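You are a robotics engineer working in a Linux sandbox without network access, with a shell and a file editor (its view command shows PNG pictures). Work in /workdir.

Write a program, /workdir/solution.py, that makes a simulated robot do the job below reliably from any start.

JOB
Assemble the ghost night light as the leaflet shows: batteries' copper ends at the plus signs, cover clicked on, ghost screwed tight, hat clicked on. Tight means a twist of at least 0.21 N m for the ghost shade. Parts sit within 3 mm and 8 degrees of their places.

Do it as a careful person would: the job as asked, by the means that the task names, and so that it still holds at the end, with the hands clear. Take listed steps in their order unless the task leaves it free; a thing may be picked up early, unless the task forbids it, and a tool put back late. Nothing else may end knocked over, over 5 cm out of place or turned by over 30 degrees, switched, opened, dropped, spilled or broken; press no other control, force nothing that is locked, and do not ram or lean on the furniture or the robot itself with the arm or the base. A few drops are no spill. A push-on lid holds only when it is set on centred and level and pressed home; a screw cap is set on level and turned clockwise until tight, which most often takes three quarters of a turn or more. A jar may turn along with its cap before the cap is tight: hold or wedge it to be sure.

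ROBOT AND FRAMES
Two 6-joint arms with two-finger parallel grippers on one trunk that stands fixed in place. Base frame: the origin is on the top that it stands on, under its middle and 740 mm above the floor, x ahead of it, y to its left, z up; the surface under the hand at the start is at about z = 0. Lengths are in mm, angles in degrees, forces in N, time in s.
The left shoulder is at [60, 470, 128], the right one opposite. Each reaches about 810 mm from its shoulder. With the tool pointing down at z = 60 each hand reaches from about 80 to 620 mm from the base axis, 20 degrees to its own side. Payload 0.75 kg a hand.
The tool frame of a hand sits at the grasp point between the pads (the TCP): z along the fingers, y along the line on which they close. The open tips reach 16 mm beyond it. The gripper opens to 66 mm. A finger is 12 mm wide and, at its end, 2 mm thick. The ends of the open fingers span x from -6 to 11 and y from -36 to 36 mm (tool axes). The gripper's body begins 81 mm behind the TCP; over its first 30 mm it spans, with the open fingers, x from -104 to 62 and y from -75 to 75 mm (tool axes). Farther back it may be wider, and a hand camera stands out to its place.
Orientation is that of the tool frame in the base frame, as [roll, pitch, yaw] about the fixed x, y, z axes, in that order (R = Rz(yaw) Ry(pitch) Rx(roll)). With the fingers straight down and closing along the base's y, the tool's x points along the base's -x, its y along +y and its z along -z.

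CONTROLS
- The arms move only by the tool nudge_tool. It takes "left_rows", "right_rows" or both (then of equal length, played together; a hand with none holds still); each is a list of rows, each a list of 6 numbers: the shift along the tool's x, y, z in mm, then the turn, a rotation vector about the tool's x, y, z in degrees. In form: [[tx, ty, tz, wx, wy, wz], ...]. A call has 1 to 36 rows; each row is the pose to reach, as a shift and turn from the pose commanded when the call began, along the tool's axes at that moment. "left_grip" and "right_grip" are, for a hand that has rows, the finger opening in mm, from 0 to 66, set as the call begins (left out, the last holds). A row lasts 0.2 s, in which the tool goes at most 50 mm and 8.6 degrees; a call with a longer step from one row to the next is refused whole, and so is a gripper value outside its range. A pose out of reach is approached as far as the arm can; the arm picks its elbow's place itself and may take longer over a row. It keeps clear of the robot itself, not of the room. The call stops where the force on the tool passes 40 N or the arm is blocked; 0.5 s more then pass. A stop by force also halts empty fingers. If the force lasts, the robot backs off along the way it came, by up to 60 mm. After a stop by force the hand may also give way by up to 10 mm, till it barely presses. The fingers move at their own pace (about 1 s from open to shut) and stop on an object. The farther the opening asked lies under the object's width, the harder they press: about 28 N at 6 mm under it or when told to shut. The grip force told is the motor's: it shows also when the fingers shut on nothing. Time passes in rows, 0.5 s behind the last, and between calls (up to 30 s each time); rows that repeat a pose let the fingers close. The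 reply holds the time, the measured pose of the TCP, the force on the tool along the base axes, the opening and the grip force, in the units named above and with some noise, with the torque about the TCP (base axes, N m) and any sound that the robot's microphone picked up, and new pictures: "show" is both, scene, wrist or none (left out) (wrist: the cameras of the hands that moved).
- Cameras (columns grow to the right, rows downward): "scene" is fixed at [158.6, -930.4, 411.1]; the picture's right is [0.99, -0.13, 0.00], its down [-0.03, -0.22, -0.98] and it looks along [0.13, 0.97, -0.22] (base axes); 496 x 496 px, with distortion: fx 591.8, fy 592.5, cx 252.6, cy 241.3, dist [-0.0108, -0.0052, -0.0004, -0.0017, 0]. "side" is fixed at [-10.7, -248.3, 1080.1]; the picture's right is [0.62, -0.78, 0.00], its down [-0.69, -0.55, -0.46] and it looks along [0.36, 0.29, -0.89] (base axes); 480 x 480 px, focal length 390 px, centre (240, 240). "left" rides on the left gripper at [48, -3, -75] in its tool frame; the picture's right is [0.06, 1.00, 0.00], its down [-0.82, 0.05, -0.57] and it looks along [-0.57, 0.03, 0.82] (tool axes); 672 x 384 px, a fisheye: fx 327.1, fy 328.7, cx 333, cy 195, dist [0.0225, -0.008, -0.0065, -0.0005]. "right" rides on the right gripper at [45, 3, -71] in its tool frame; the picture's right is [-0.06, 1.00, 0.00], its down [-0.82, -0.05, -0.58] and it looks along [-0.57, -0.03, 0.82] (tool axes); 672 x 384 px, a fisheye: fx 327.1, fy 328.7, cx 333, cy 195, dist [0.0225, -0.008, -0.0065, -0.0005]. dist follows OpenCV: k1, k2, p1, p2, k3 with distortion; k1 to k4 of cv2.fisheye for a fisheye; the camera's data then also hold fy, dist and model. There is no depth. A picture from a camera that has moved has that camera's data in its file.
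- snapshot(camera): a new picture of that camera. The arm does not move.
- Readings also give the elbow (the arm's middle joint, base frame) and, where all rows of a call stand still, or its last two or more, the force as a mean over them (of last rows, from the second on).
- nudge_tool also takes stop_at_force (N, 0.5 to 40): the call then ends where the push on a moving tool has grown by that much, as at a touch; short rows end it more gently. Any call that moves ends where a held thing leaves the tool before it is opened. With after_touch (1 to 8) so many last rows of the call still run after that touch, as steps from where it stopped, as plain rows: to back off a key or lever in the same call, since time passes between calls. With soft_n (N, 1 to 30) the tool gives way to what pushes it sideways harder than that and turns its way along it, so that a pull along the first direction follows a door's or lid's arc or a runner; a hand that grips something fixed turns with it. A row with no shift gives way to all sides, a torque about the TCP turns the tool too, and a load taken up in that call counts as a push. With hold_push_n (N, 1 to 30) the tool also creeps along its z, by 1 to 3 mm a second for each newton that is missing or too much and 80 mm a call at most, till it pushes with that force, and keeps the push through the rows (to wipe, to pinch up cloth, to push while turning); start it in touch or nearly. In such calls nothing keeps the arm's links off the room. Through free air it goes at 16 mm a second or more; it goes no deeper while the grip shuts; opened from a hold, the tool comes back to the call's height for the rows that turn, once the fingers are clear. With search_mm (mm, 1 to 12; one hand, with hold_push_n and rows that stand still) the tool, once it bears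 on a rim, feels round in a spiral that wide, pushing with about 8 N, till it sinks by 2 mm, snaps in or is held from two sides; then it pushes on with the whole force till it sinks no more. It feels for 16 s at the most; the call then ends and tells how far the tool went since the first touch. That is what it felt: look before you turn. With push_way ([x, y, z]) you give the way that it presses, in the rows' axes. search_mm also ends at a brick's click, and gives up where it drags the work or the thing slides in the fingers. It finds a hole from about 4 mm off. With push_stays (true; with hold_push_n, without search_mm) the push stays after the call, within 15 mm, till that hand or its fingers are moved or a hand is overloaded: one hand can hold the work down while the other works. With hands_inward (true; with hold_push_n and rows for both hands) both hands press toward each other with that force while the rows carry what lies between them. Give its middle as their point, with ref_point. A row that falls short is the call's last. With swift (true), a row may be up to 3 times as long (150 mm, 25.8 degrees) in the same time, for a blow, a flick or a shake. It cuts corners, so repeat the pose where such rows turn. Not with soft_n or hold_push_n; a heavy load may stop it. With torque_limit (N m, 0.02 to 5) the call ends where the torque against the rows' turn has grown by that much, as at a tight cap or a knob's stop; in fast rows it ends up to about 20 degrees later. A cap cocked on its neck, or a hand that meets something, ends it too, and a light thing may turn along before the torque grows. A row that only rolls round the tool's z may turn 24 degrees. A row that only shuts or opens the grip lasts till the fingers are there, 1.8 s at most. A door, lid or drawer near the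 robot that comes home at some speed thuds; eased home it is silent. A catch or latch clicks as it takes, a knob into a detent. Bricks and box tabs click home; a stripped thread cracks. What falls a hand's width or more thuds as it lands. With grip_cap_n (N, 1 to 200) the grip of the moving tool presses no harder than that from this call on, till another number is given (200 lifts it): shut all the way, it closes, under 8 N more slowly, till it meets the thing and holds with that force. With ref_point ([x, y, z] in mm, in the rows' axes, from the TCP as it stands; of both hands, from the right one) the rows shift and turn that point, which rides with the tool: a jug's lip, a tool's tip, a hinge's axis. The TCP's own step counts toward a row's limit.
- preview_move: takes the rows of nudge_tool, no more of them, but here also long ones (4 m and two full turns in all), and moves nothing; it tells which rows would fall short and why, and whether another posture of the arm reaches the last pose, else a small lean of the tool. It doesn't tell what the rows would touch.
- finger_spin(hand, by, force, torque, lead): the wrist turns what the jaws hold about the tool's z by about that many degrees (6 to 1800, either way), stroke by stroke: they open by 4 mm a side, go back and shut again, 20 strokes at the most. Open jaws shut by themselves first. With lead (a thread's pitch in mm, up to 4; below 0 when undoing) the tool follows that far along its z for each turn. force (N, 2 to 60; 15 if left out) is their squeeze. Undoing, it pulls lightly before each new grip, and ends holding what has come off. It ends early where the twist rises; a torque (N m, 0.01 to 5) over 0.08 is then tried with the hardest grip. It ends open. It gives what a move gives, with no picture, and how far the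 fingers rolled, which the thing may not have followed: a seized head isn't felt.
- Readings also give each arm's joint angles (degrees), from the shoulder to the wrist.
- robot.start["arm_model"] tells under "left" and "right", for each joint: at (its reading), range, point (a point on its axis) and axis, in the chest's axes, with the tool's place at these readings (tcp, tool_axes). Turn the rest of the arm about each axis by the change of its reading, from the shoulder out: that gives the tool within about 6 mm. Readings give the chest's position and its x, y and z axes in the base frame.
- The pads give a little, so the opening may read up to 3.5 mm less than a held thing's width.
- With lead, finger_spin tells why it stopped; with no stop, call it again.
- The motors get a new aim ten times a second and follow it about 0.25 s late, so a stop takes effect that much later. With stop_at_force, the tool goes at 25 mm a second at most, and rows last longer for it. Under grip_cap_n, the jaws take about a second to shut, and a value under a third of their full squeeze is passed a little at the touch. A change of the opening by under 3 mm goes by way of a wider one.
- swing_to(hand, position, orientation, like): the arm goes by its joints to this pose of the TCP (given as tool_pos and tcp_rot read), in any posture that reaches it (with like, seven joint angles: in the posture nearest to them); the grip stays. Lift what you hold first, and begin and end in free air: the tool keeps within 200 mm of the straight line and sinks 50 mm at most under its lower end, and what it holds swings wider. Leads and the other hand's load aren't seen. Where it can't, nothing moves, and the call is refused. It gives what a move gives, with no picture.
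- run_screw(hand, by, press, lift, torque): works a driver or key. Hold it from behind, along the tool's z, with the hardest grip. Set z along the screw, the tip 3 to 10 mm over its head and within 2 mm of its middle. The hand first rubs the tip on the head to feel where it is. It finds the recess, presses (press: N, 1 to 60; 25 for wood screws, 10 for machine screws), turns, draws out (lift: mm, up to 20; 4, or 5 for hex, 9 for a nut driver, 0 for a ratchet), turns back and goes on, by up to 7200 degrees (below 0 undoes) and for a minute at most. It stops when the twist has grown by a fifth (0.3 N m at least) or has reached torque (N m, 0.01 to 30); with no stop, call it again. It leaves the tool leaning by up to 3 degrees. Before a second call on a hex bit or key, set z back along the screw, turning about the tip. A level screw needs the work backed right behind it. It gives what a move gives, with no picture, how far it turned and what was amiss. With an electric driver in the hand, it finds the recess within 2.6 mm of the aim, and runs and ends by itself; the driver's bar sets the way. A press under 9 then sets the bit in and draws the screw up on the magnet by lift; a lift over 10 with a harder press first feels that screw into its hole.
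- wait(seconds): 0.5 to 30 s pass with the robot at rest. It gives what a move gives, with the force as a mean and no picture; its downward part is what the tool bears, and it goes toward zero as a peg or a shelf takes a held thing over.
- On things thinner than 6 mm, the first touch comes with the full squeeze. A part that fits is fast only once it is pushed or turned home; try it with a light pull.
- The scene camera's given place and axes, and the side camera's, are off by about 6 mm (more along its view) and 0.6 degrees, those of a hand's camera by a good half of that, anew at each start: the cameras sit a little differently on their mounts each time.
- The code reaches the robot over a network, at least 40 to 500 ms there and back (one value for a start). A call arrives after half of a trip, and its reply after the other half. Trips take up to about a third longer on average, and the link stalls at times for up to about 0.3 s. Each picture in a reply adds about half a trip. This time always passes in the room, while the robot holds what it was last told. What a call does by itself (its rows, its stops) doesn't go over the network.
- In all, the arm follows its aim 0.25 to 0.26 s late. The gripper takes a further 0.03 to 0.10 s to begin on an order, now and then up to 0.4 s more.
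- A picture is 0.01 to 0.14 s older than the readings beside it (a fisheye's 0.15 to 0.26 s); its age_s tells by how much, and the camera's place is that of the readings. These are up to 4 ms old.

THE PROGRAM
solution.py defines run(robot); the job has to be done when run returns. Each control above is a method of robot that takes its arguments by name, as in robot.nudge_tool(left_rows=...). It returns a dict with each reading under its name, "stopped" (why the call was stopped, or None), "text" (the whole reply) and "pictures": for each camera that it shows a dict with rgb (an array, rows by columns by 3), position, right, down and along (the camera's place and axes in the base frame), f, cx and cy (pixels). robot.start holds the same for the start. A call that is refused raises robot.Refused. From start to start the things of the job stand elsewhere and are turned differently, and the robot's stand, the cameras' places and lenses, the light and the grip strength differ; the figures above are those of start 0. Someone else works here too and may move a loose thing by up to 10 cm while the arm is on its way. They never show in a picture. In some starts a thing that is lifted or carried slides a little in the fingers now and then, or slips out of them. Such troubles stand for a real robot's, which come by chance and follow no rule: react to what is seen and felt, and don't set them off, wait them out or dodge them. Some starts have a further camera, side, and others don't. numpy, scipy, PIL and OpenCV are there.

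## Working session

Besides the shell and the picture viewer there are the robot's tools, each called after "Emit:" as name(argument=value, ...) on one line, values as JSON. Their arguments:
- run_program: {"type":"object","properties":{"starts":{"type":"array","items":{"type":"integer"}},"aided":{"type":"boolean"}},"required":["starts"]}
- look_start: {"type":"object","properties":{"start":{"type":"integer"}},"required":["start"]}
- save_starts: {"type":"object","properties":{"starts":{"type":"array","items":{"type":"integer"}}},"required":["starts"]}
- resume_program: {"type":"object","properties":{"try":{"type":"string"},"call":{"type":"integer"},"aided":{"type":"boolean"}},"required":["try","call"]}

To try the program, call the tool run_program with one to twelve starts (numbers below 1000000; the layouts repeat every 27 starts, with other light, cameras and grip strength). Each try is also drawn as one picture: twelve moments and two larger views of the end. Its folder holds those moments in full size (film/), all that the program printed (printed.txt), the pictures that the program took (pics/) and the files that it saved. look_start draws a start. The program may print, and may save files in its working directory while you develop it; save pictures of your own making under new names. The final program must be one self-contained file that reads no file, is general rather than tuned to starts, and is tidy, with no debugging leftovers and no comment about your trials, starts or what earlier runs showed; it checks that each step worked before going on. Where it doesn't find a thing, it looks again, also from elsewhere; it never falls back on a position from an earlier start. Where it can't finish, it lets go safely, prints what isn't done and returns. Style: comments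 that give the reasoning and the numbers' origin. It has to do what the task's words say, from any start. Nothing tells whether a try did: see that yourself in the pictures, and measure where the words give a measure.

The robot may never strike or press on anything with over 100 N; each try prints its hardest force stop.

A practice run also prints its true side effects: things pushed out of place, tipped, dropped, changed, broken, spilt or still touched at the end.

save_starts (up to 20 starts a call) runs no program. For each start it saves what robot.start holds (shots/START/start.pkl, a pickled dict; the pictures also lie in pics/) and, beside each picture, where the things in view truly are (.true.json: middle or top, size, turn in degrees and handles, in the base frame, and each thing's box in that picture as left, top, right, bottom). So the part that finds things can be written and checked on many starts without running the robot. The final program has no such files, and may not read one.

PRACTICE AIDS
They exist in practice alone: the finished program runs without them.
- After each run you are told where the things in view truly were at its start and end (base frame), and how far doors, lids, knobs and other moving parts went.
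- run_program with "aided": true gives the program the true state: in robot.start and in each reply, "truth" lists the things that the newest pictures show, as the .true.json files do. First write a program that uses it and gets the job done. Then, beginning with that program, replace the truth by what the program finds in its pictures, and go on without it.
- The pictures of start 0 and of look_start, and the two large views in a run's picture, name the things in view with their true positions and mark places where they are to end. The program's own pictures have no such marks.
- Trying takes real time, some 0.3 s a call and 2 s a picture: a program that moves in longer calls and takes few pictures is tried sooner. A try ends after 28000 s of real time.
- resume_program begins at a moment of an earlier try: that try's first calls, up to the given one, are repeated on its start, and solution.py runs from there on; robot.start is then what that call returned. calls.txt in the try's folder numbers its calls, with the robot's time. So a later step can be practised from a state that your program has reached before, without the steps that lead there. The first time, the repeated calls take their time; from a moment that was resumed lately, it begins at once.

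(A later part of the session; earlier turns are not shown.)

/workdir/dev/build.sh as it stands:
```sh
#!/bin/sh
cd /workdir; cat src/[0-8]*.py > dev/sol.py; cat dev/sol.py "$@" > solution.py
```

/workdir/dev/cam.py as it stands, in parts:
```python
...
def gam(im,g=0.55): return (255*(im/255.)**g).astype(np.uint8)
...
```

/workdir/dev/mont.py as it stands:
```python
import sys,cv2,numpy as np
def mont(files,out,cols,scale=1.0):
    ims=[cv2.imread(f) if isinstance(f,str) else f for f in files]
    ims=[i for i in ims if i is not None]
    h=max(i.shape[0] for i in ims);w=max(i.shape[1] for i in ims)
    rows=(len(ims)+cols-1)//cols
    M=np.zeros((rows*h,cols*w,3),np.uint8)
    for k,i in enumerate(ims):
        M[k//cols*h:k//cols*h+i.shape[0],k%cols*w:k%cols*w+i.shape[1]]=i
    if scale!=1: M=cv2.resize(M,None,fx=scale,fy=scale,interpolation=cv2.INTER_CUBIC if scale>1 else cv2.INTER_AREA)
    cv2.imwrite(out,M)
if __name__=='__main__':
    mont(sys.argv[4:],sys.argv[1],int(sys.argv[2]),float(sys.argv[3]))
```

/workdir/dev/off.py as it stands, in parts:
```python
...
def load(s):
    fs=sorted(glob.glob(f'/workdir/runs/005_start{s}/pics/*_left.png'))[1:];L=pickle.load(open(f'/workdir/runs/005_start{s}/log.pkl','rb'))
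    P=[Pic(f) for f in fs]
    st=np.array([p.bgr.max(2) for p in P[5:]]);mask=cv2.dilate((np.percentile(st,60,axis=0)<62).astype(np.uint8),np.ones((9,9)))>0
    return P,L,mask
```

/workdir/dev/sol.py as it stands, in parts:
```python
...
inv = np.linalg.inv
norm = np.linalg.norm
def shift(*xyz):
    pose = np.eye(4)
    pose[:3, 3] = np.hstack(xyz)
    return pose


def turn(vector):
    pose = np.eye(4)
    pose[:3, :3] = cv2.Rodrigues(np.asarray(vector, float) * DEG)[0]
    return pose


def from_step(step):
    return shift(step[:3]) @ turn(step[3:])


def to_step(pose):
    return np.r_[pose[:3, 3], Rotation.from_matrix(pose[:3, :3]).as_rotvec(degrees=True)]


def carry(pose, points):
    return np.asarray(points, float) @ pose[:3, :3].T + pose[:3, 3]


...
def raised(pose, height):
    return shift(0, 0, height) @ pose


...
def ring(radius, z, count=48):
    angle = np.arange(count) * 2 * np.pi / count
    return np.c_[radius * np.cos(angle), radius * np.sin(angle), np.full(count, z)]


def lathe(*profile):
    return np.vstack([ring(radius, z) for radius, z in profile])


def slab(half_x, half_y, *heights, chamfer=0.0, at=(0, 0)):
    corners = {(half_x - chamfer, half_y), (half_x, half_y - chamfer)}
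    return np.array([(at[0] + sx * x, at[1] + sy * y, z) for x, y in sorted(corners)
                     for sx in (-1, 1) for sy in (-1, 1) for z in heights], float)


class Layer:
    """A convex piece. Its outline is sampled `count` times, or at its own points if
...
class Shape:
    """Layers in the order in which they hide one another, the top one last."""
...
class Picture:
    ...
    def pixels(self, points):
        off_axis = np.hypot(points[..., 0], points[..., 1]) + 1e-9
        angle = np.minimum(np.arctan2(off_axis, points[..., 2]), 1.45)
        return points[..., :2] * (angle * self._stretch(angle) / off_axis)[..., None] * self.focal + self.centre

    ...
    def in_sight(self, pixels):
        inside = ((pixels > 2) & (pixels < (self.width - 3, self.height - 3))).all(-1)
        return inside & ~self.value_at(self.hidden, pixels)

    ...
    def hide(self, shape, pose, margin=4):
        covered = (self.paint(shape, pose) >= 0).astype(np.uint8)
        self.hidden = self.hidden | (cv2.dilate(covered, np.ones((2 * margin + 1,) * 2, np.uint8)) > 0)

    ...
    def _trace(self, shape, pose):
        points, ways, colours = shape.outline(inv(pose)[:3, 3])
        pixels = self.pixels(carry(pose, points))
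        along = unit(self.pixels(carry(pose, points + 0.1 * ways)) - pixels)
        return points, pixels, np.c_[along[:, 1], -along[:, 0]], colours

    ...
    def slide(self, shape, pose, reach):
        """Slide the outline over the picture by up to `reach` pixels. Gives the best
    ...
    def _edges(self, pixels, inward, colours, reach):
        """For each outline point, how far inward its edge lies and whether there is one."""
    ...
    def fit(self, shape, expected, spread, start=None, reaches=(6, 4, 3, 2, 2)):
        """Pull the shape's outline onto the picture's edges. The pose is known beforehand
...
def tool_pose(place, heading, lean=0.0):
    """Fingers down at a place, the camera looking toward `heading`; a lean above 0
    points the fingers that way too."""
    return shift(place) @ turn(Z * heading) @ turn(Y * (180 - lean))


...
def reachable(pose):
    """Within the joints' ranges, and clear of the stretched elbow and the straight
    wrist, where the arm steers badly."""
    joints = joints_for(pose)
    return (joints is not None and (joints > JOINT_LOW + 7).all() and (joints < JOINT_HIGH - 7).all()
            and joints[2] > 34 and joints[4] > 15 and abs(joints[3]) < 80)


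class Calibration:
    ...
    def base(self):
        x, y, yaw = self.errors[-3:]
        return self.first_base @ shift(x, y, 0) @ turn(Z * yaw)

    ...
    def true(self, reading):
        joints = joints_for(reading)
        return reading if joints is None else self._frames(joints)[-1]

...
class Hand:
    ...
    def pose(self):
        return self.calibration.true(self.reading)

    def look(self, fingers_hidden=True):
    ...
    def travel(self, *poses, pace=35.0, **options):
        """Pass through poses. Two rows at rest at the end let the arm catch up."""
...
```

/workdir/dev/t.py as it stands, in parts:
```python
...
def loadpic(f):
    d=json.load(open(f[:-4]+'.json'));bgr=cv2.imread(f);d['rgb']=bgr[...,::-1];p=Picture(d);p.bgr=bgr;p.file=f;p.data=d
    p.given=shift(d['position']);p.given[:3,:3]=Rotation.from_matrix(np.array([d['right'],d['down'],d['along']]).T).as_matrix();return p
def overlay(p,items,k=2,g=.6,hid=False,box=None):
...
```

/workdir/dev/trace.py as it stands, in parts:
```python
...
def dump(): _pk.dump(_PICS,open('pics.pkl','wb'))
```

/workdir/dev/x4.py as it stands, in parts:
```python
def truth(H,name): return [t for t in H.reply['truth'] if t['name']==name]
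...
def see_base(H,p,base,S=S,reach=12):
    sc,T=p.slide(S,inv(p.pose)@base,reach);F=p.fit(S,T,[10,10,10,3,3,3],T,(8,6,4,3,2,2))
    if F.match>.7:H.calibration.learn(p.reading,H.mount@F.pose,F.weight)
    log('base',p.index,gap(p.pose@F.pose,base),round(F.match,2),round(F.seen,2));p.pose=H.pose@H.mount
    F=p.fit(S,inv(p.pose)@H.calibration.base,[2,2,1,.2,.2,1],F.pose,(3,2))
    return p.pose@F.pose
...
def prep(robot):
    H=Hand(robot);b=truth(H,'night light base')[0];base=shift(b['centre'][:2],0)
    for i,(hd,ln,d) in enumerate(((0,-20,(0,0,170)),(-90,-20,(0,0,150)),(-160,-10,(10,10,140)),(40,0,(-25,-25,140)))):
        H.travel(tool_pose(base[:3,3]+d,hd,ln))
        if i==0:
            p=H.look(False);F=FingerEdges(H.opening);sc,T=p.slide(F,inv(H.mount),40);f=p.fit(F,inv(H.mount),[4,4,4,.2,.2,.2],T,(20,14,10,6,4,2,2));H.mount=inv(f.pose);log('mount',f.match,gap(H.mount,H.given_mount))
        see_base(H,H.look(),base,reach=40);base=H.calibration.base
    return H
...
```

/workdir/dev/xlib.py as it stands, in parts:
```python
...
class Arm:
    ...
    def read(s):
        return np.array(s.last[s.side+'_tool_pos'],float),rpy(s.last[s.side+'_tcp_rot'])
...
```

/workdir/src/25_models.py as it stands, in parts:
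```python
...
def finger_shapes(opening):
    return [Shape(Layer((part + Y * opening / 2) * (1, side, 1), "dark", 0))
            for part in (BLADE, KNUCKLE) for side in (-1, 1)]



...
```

View /workdir/pics/m.png

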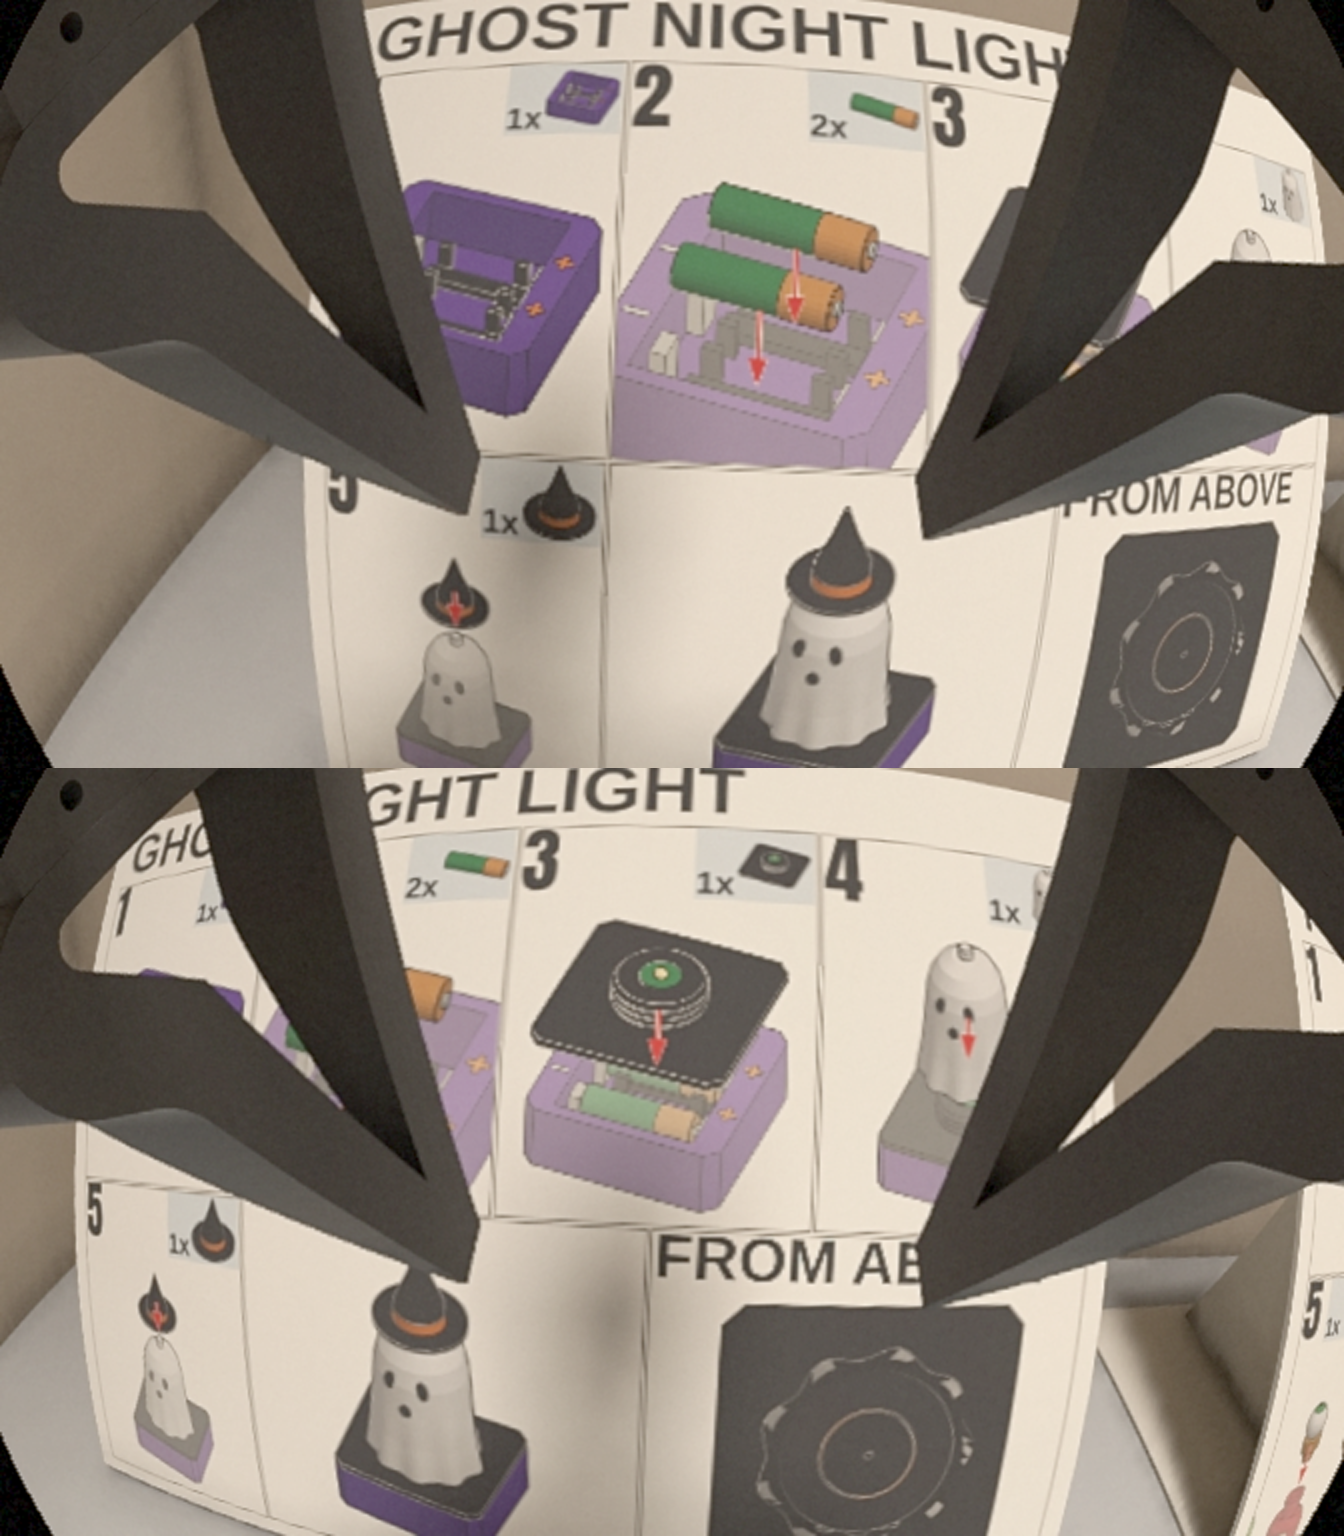

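```bash
cd /workdir && ./py -c "
import json,glob
for s in range(27):
    T={}
    for f in glob.glob('shots/%d/pics/*.true.json'%s):
        for t in json.load(open(f))['things']:
            T[(t['name'],tuple(t['centre']))]=t
    g=lambda n:[(int(t['centre'][0]),int(t['centre'][1]),int(t['centre'][2]),int(t['yaw']),t['tilt']) if 'batt' in n else (int(t['centre'][0]),int(t['centre'][1]))+((int(t['yaw']),) if 'cover' in n else ()) for k,t in T.items() if k[0]==n]
    print(s,'B',g('night light base'),'b',g('green battery'),'C',g('bulb cover'),'G',g('ghost shade'),'H',g('witch hat'))
" | tr -d '[] ' | sed 's/\([BbCGH]\)/ \1/g'
cat > dev/x5.py <<'E'
def main(robot):
    H=prep(robot);out=[]
    for name,h in (('bulb cover',22),('ghost shade',96),('witch hat',46),('green battery',15)):
        for hd,ln,back,up in ((0,0,0,30),(-60,0,0,70),(-120,-25,0,70),(-90,25,20,30),(-30,35,25,35),(30,-15,0,40),(-170,0,0,25),(-45,10,0,22)):
            t=truth(H,name)[0];c=np.array(t['centre']);c[2]=h+up
            if name[0] in 'bg' and name!='ghost shade': c[2]+=20
            P=tool_pose(c-back*carry(turn(Z*hd),X),hd,ln)
            if not reachable(P): continue
            H.travel(raised(H.pose,max(0,150-H.pose[2,3])),raised(P,max(0,150-c[2])),P)
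            H.robot.wait(seconds=.5);p=H.look();out.append((name,p.index,truth(H,name)[0]))
        H.travel(raised(H.pose,max(0,150-H.pose[2,3])),tool_pose(H.calibration.base[:3,3]+(0,0,150),-20-40*len(out)/8,-20));see_base(H,H.look(),H.calibration.base)
    for d in _PICS: d['final']=H.calibration.true(d['reading'])@H.mount
    _pk.dump(out,open('views.pkl','wb'))
E
dev/build.sh dev/trace.py dev/x4.py dev/x5.py
```

```text
0 B(311,233) b(469,272,7,41,0),(185,245,7,-142,0) C(315,408,116) G(331,64) H(188,18)
1 B(361,183) b(167,162,7,-120,0),(251,382,7,48,114) C(442,400,24) G(474,-18) H(351,54)
2 B b(288,287,13,-70,11),(274,100,7,-17,0) C(310,455,132) G(376,38) H(240,4)
3 B(361,183) b(456,156,7,-13,0),(188,236,7,-114,0) C(309,464,179) G(406,-14) H(186,158)
4 B(311,183) b(170,170,7,1,0),(270,265,7,-121,146) C(341,335,-11) G(417,6) H(198,44)
5 B(311,183) b(372,79,7,-57,0),(174,99,7,167,0) C(337,384,-67) G(145,193) H(260,66)
6 B(361,183) b(299,289,14,78,5),(242,203,7,-1,0) C(389,319,-109) G(245,16) H(147,92)
7 B(361,233) b(504,324,7,85,0),(275,258,7,135,0) C(416,368,159) G(471,114) H(183,69)
8 B(361,183) b(370,92,7,158,0),(391,-13,7,31,0) C(435,325,146) G(124,161) H(259,107)
9 B(361,183) b(149,31,7,-82,0),(413,51,7,72,0) C(380,339,-84) G(187,293) H(260,25)
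10 B(311,183) b(187,131,7,36,0),(264,7,7,119,0) C(326,381,29) G(372,30) H(189,9)
11 B(361,183) b(183,328,7,144,0),(381,294,7,39,0) C(470,205,-173) G(222,187) H(305,52)
12 B(361,183) b(239,31,7,-166,0),(246,113,7,-125,0) C(441,382,-129) G(512,90) H(410,47)
13 B(361,183) b(234,242,7,-179,0),(228,149,7,-34,0) C(367,335,-113) G(316,-14) H(215,53)
14 B(361,183) b(102,130,7,-68,0),(245,84,7,-170,0) C(364,302,3) G(488,237) H(387,77)
15 B(361,183) b(205,70,7,174,0),(256,226,7,103,0) C(387,398,-57) G(499,80) H(309,35)
16 B(361,183) b(129,163,7,51,0),(390,308,7,-27,0) C(310,397,2) G(361,73) H(205,127)
17 B(361,183) b(197,252,7,-73,0),(239,146,7,-12,0) C(389,379,111) G(480,178) H(369,75)
18 B(361,183) b(488,316,7,-58,0),(344,42,7,-150,0) C(374,355,-104) G(483,157) H(265,-41)
19 B(361,183) b(377,304,7,-54,0),(492,223,7,-11,0) C(456,431,127) G(375,36) H(149,176)
20 B(361,183) b(369,316,7,-146,0),(180,206,7,15,0) C(461,322,-88) G(431,-11) H(278,49)
21 B(311,183) b(150,134,7,-167,0),(280,390,7,-44,0) C(378,345,-96) G(400,46) H(299,-7)
22 B(361,183) b(191,127,7,-110,0),(434,47,7,175,0) C(434,353,-129) G(170,240) H(261,193)
23 B(361,183) b(277,193,7,-119,0),(268,345,13,-174,11) C(487,381,61) G(479,153) H(252,65)
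24 B(361,183) b(283,233,7,109,0),(286,435,7,-34,0) C(373,337,129) G(354,25) H(215,35)
25 B(311,183) b(160,255,7,88,0),(95,237,7,27,0) C(315,361,162) G(169,148) H(258,10)
26 B(311,183) b(234,257,10,106,7),(338,93,7,-38,0) C(400,344,-143) G(435,191) H(217,136)
```

Emit:
run_program(starts=[5,13], aided=true)

```text
start 5: the program ran to its end; ended at 206 s after 113 calls; force stops 0; side effects: none; picture: runs/008_start5/film.png
truly, at the start (base frame, mm): green battery middle [372.0, 79.0, 7.0], turned -57.0 degrees; green battery middle [174.0, 99.0, 7.0], turned 167.0 degrees; bulb cover middle [337.0, 384.0, 11.0], turned -67.0 degrees; ghost shade middle [145.0, 193.0, 48.0], turned -21.0 degrees; witch hat middle [260.0, 66.0, 23.0], turned 100.0 degrees; potion stand middle [316.0, -297.0, 10.0], turned -90.0 degrees; eyeball stopper middle [211.0, -359.0, 25.0], turned -90.0 degrees; night light base middle [311.0, 183.0, 15.0], turned -90.0 degrees; leaflet middle [595.0, -297.0, 133.0], turned -90.0 degrees; leaflet middle [576.0, 276.0, 133.0], turned -86.0 degrees; pumpkin stopper middle [211.0, -315.0, 26.0], turned -90.0 degrees; oval potion bottle middle [211.0, -212.0, 35.0], turned -110.0 degrees; round potion bottle middle [366.0, -132.0, 35.0], turned -70.0 degrees; six-sided potion bottle middle [211.0, -137.0, 35.0], turned -75.0 degrees; square potion bottle middle [291.0, -92.0, 35.0], turned -115.0 degrees
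truly, at the end (base frame, mm): green battery middle [372.0, 79.0, 7.0], turned -57.0 degrees; green battery middle [174.0, 99.0, 7.0], turned 167.0 degrees; bulb cover middle [337.0, 384.0, 11.0], turned -67.0 degrees; ghost shade middle [145.0, 193.0, 48.0], turned -21.0 degrees; witch hat middle [260.0, 66.0, 23.0], turned 100.0 degrees; night light base middle [311.0, 183.0, 15.0], turned -90.0 degrees; leaflet middle [576.0, 276.0, 133.0], turned -86.0 degrees; potion stand middle [316.0, -297.0, 10.0], turned -90.0 degrees; eyeball stopper middle [211.0, -359.0, 25.0], turned -90.0 degrees; leaflet middle [595.0, -297.0, 133.0], turned -90.0 degrees; square potion bottle middle [291.0, -92.0, 35.0], turned -115.0 degrees; pumpkin stopper middle [211.0, -315.0, 26.0], turned -90.0 degrees; round potion bottle middle [366.0, -132.0, 35.0], turned -70.0 degrees; six-sided potion bottle middle [211.0, -137.0, 35.0], turned -75.0 degrees; oval potion bottle middle [211.0, -212.0, 35.0], turned -110.0 degrees

start 13: the program ran to its end; ended at 206 s after 110 calls; force stops 0; side effects: none; picture: runs/008_start13/film.png
truly, at the start (base frame, mm): green battery middle [234.0, 242.0, 7.0], turned -179.0 degrees; green battery middle [228.0, 149.0, 7.0], turned -34.0 degrees; bulb cover middle [367.0, 335.0, 12.0], turned -113.0 degrees; ghost shade middle [316.0, -14.0, 48.0], turned -125.0 degrees; witch hat middle [215.0, 53.0, 23.0], turned -50.0 degrees; eyeball stopper middle [261.0, -359.0, 25.0], turned -90.0 degrees; potion stand middle [366.0, -297.0, 10.0], turned -90.0 degrees; pumpkin stopper middle [261.0, -315.0, 26.0], turned -90.0 degrees; leaflet middle [645.0, -297.0, 133.0], turned -90.0 degrees; oval potion bottle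 middle [261.0, -212.0, 35.0], turned -110.0 degrees; round potion bottle middle [416.0, -132.0, 35.0], turned -70.0 degrees; six-sided potion bottle middle [261.0, -137.0, 35.0], turned -75.0 degrees; square potion bottle middle [341.0, -92.0, 35.0], turned -115.0 degrees; night light base middle [361.0, 183.0, 15.0], turned -90.0 degrees; leaflet middle [670.0, 292.0, 133.0], turned -87.0 degrees
truly, at the end (base frame, mm): green battery middle [234.0, 242.0, 7.0], turned -179.0 degrees; green battery middle [228.0, 149.0, 7.0], turned -34.0 degrees; bulb cover middle [367.0, 335.0, 12.0], turned -113.0 degrees; ghost shade middle [248.0, -16.0, 48.0], turned -125.0 degrees; witch hat middle [215.0, 53.0, 23.0], turned -50.0 degrees; night light base middle [361.0, 183.0, 15.0], turned -90.0 degrees; eyeball stopper middle [261.0, -359.0, 25.0], turned -90.0 degrees; potion stand middle [366.0, -297.0, 10.0], turned -90.0 degrees; pumpkin stopper middle [261.0, -315.0, 26.0], turned -90.0 degrees; square potion bottle middle [341.0, -92.0, 35.0], turned -115.0 degrees; leaflet middle [645.0, -297.0, 133.0], turned -90.0 degrees; leaflet middle [670.0, 292.0, 133.0], turned -87.0 degrees; oval potion bottle middle [261.0, -212.0, 35.0], turned -110.0 degrees; round potion bottle middle [416.0, -132.0, 35.0], turned -70.0 degrees; six-sided potion bottle middle [261.0, -137.0, 35.0], turned -75.0 degrees
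```

```bash
cd /workdir && cat > dev/views.py <<'E'
from t import *
def load(run):
    P=pickle.load(open(run+'/pics.pkl','rb'));V=pickle.load(open(run+'/views.pkl','rb'))
    fs=sorted(f for f in glob.glob(run+'/pics/*_left.png') if '/000_' not in f)
    assert len(fs)==len(P),(len(fs),len(P))
    out=[]
    for name,i,t in V:
        p=loadpic(fs[i]);p.pose=P[i]['final'];p.mount=P[i]['mount']
        for s in finger_shapes(P[i]['opening']): p.hide(s,inv(P[i]['mount']))
        out.append((name,p,shift(t['centre'][:2],7.2 if 'batt' in name else 0)@turn(Z*t['yaw'])))
    return out
E
cat > /tmp/a.py <<'E'
from views import *
V=load('runs/008_start5')+load('runs/008_start13')
ims=[gam(p.bgr,.45) for n,p,T in V if n=='bulb cover']
mont(ims[:12],'pics/m.png',3,.85)
E
./py /tmp/a.py
```

```text
(no output)
```

View /workdir/pics/m.png

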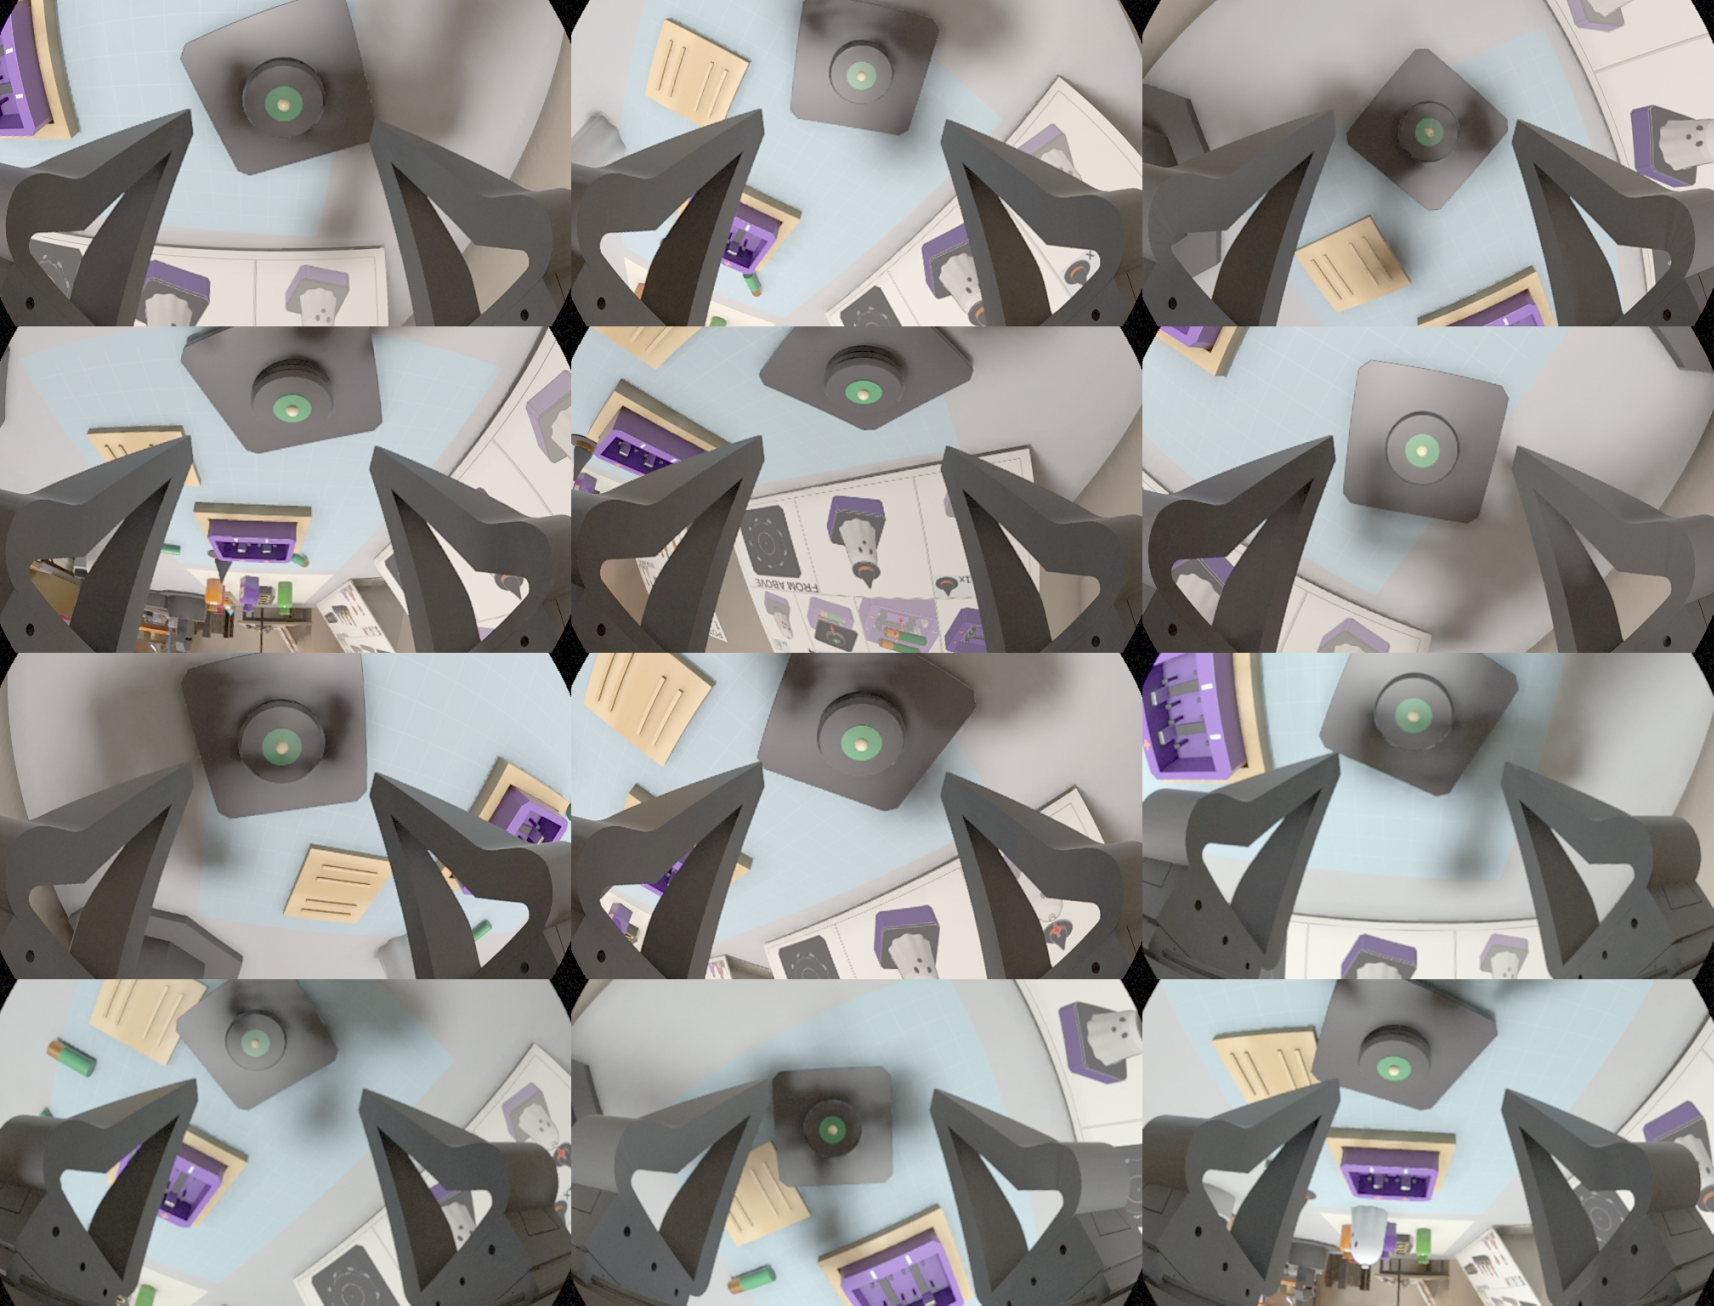

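```bash
cd /workdir && cat > dev/shapefit.py <<'E'
from views import *
def edges_of(p,S,T,reach):
    _,px,n,c=p._trace(S,T);v=p.in_sight(px);d,ok=p._edges(px,n,c,reach);k=v&ok
    return (px+d[:,None]*n)[k],n[k],c[k],k.sum()/max(v.sum(),1)
def resid(p,S,T,E):
    _,px,n,c=p._trace(S,T);e,en,ec,_=E
    D=norm(e[:,None]-px,axis=2)+100*(ec[:,None]!=c)+8*(1-en@n.T);j=D.argmin(1)
    return ((e-px[j])*n[j]).sum(1)
def shapefit(make,x0,sx,views,sched=(5,4,3,2,2,2),dev=(1.0,1.0,1.0,.4,.4,.4),objsd=(4,4,1.5,2,2,3),slide=12):
    """views: (group,p,Tworld)"""
    x0=np.array(x0,float);x=x0.copy();sx=np.array(sx,float);G=sorted({v[0] for v in views});n=len(x)
    g={k:np.zeros(6) for k in G};d=[np.zeros(6) for v in views]
    pose=lambda i,dd=0:inv(views[i][1].pose)@views[i][2]@from_step(g[views[i][0]]+d[i]+dd)
    S=make(x)
    for i,(k,p,T) in enumerate(views):
        _,T1=p.slide(S,pose(i),slide);F=p.fit(S,pose(i),np.hypot(dev,objsd),T1);d[i]=to_step(inv(pose(i))@F.pose)
    for reach in sched:
        S=make(x);Ss=[make(x+np.eye(n)[j]*.1) for j in range(n)];N=n+6*len(G)+6*len(views)
        w0=np.r_[sx,np.tile(objsd,len(G)),np.tile(dev,len(views))]**-2.
        A=np.diag(w0);b=-w0*np.r_[x-x0,np.concatenate([g[k] for k in G]),np.concatenate(d)];rs=[]
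        for i,(k,p,T) in enumerate(views):
            E=edges_of(p,S,pose(i),reach)
            if len(E[0])<8: continue
            r=resid(p,S,pose(i),E);J=np.zeros((len(r),N))
            for j in range(n): J[:,j]=(resid(p,Ss[j],pose(i),E)-r)/.1
            for j in range(6): J[:,n+6*len(G)+6*i+j]=J[:,n+6*G.index(k)+j]=(resid(p,S,pose(i,np.eye(6)[j]*.1),E)-r)/.1
            w=2/(1+(r/(reach/4))**2)*(abs(J).max(1)<8);A+=J.T@(J*w[:,None]);b-=J.T@(w*r);rs.append(r)
        s=np.linalg.solve(A,b);x+=s[:n]
        for j,k in enumerate(G): g[k]=g[k]+s[n+6*j:n+6*j+6]
        for i in range(len(views)): d[i]=d[i]+s[n+6*len(G)+6*i:][:6]
    print('x',x,'\nsd',np.sqrt(np.diag(inv(A)))[:n],'med',np.median(abs(np.concatenate(rs))).round(2))
    print('g',g,'dev rms',np.sqrt(np.mean(np.square(d),0)))
    return x,[pose(i) for i in range(len(views))]
def get(name,runs=('runs/008_start5','runs/008_start13')):
    return [((r[-2:],int(T[0,3])),p,T) for r in runs for n,p,T in load(r) if n==name]
def show(S,views,poses,n=8,half=110,k=2,g=.45,cols=4,step=1):
    ims=[]
    for (_,p,_),T in list(zip(views,poses))[::step][:n]:
        c=p.pixels(carry(T,S.middle));c=np.clip(c,half,(672-half,384-half));ims.append(overlay(p,[(S,T)],k,g,box=(*(c-half),*(c+half))))
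    mont(ims,'pics/m.png',cols)
E
cat > /tmp/a.py <<'E'
from shapefit import *
def make(x):
    h,ch,t,rg,zg,rb,zb=x
    return Shape(Layer(slab(h,h,0,t,chamfer=ch),"dark",90),Layer(ring(rg,zg),"green",24),Layer(lathe(*[(rb*np.cos(a),zb+rb*np.sin(a)) for a in np.linspace(-.5,1.5,8)]),"orange",10))
V=get('bulb cover')
x,P=shapefit(make,[44,6,4,9,19,2.5,20],[1,2,3,2,4,1,4],V)
show(make(x),V,P,8,125,1.7,step=2)
E
./py /tmp/a.py
```

```text
x [45.08  6.25  2.74  9.77 17.4   3.23 18.64] 
sd [0.18 0.09 0.63 0.04 0.57 0.04 0.58] med 0.16
g {('13', 367): array([ 9.19, -7.37,  1.16, -1.27, -0.37, -1.2 ]), ('t5', 337): array([ 2.14,  6.7 ,  1.79,  0.16,  0.09, -0.19])} dev rms [1.55 1.82 0.63 0.11 0.13 0.07]
```

View /workdir/pics/m.png

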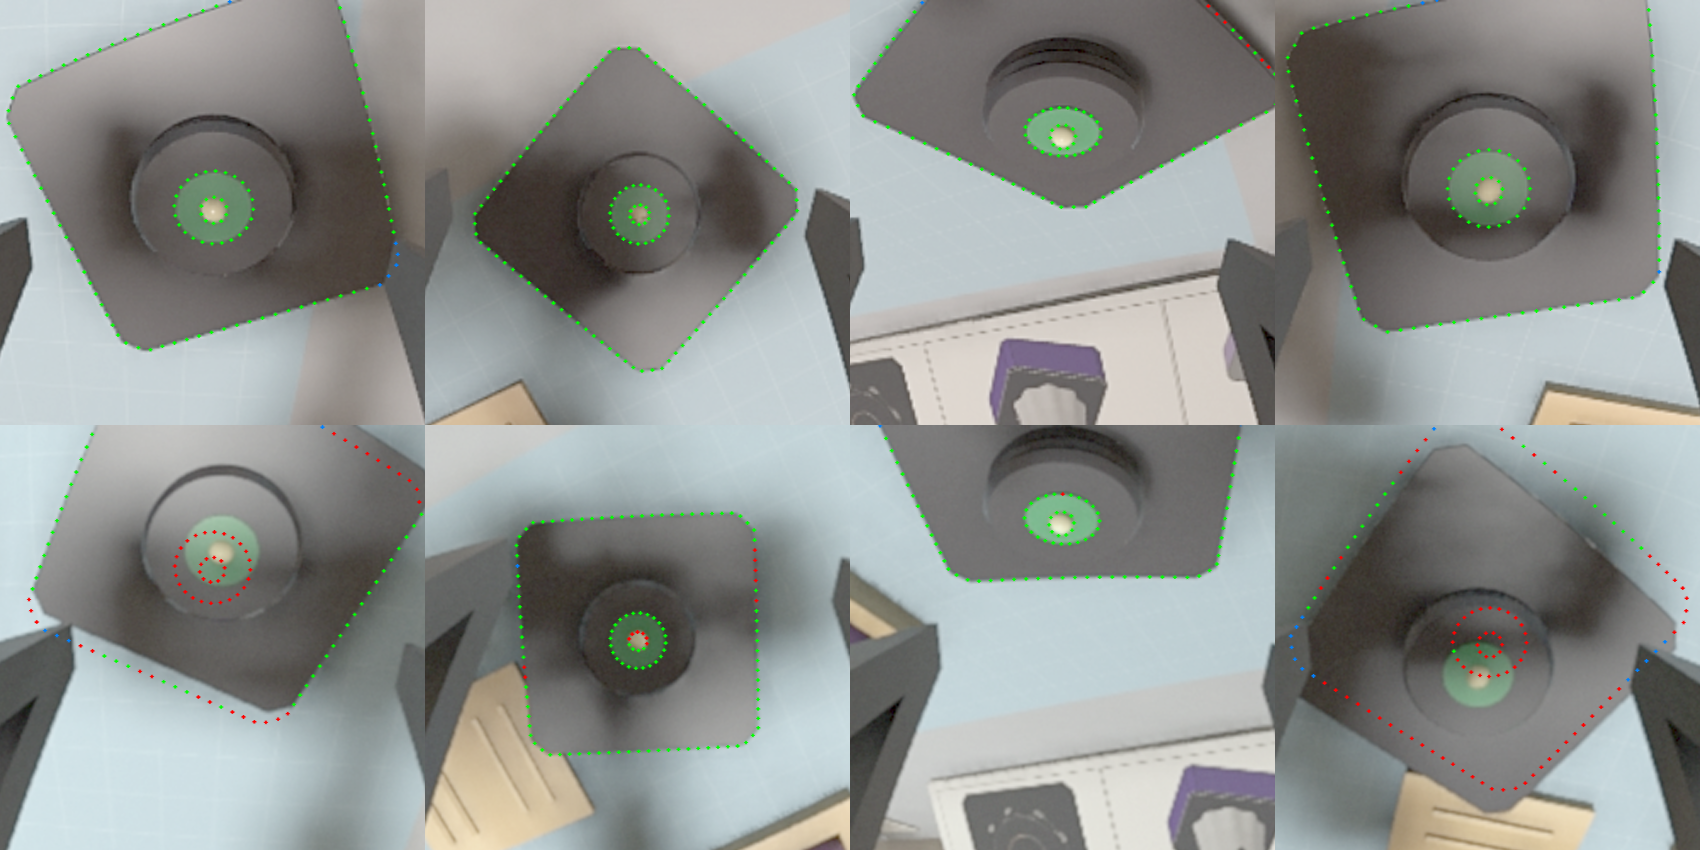

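```bash
cd /workdir && ./py - <<'E'
s=open('dev/shapefit.py').read()
s=s.replace("objsd=(4,4,1.5,2,2,3),slide=12","objsd=(10,10,3,2,2,3),slide=40").replace("    for reach in sched:\n","    for k in G:\n        I=[i for i,v in enumerate(views) if v[0]==k];g[k]=np.median([d[i] for i in I],0)\n        for i in I: d[i]=(d[i]-g[k])*(norm((d[i]-g[k])[:3])<5)\n    for reach in sched:\n")
open('dev/shapefit.py','w').write(s)
E
./py /tmp/a.py
cat > /tmp/b.py <<'E'
from shapefit import *
def make(x):
    r,t,rb,zb,rb2,rc,zt=x
    return Shape(Layer(lathe((r,0),(r,t)),"dark",60),Layer(lathe((rb,t),(rb2,zb)),"orange",30),Layer(lathe((rc,zb),(.6,zt)),"dark",40))
V=get('witch hat')
x,P=shapefit(make,[26,2,14,8,14,13,46],[1,2,3,3,3,3,3],V)
show(make(x),V,P,12,100,2,step=1)
E
./py /tmp/b.py
```

```text
x [44.1   6.09  7.13  9.57 21.45  3.15 22.77] 
sd [0.17 0.07 0.39 0.04 0.36 0.03 0.37] med 0.15
g {('13', 367): array([ 10.98, -10.99,   1.12,  -1.02,  -0.5 ,  -1.24]), ('t5', 337): array([ 1.3 ,  6.41,  0.68,  0.17,  0.08, -0.16])} dev rms [0.47 0.24 0.3  0.1  0.15 0.09]
x [25.85  2.61 14.7   9.05 15.08 13.03 46.38] 
sd [0.1  0.22 0.07 0.5  0.06 0.23 0.32] med 0.14
g {('13', 215): array([ -9.05, -17.44,   0.46,   0.11,  -0.06,  -0.53]), ('t5', 260): array([-0.14, -6.39,  1.3 ,  0.33, -0.09,  0.4 ])} dev rms [0.35 0.23 0.56 0.12 0.09 0.01]
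```

View /workdir/pics/m.png

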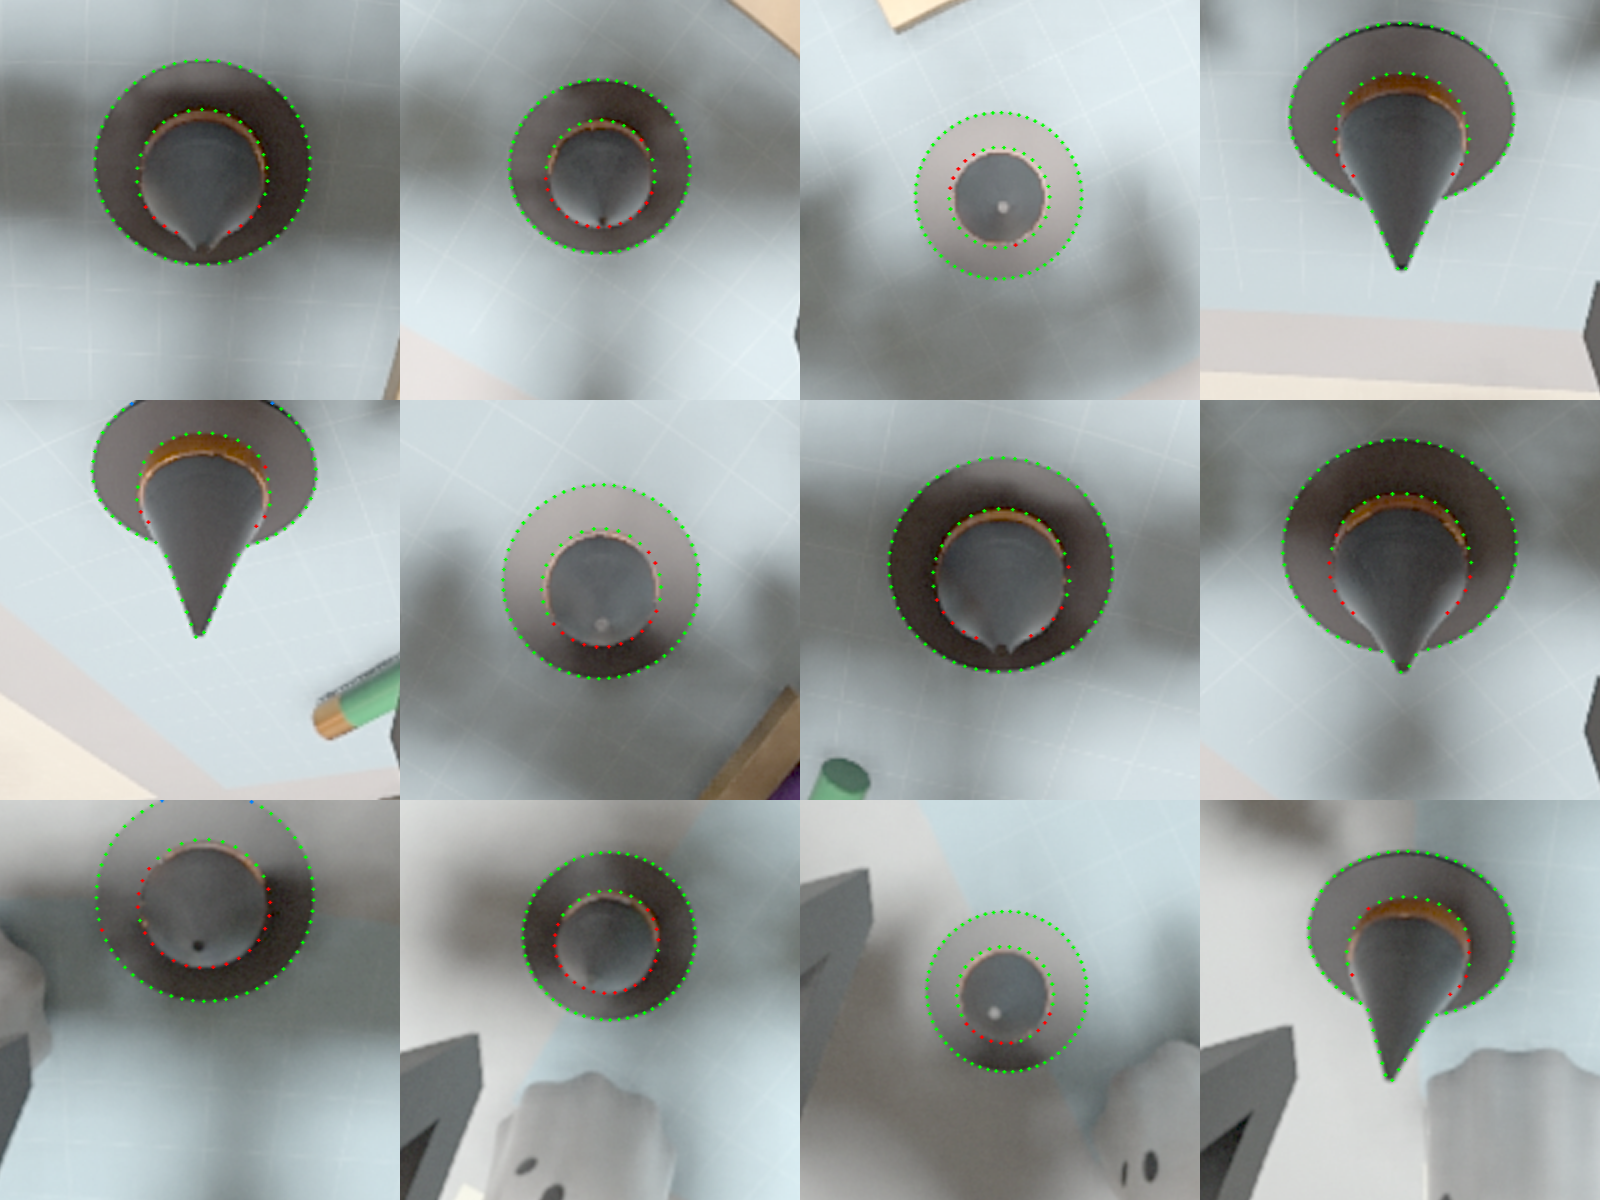

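```bash
cd /workdir && cat > /tmp/c.py <<'E'
from views import *
V=load('runs/008_start5')+load('runs/008_start13')
ims=[gam(p.bgr,.7)[:300,170:500] for n,p,T in V if n=='ghost shade']
print(len(ims));mont(ims[:12],'pics/m.png',4,1.3)
E
./py /tmp/c.py
```

```text
15
```

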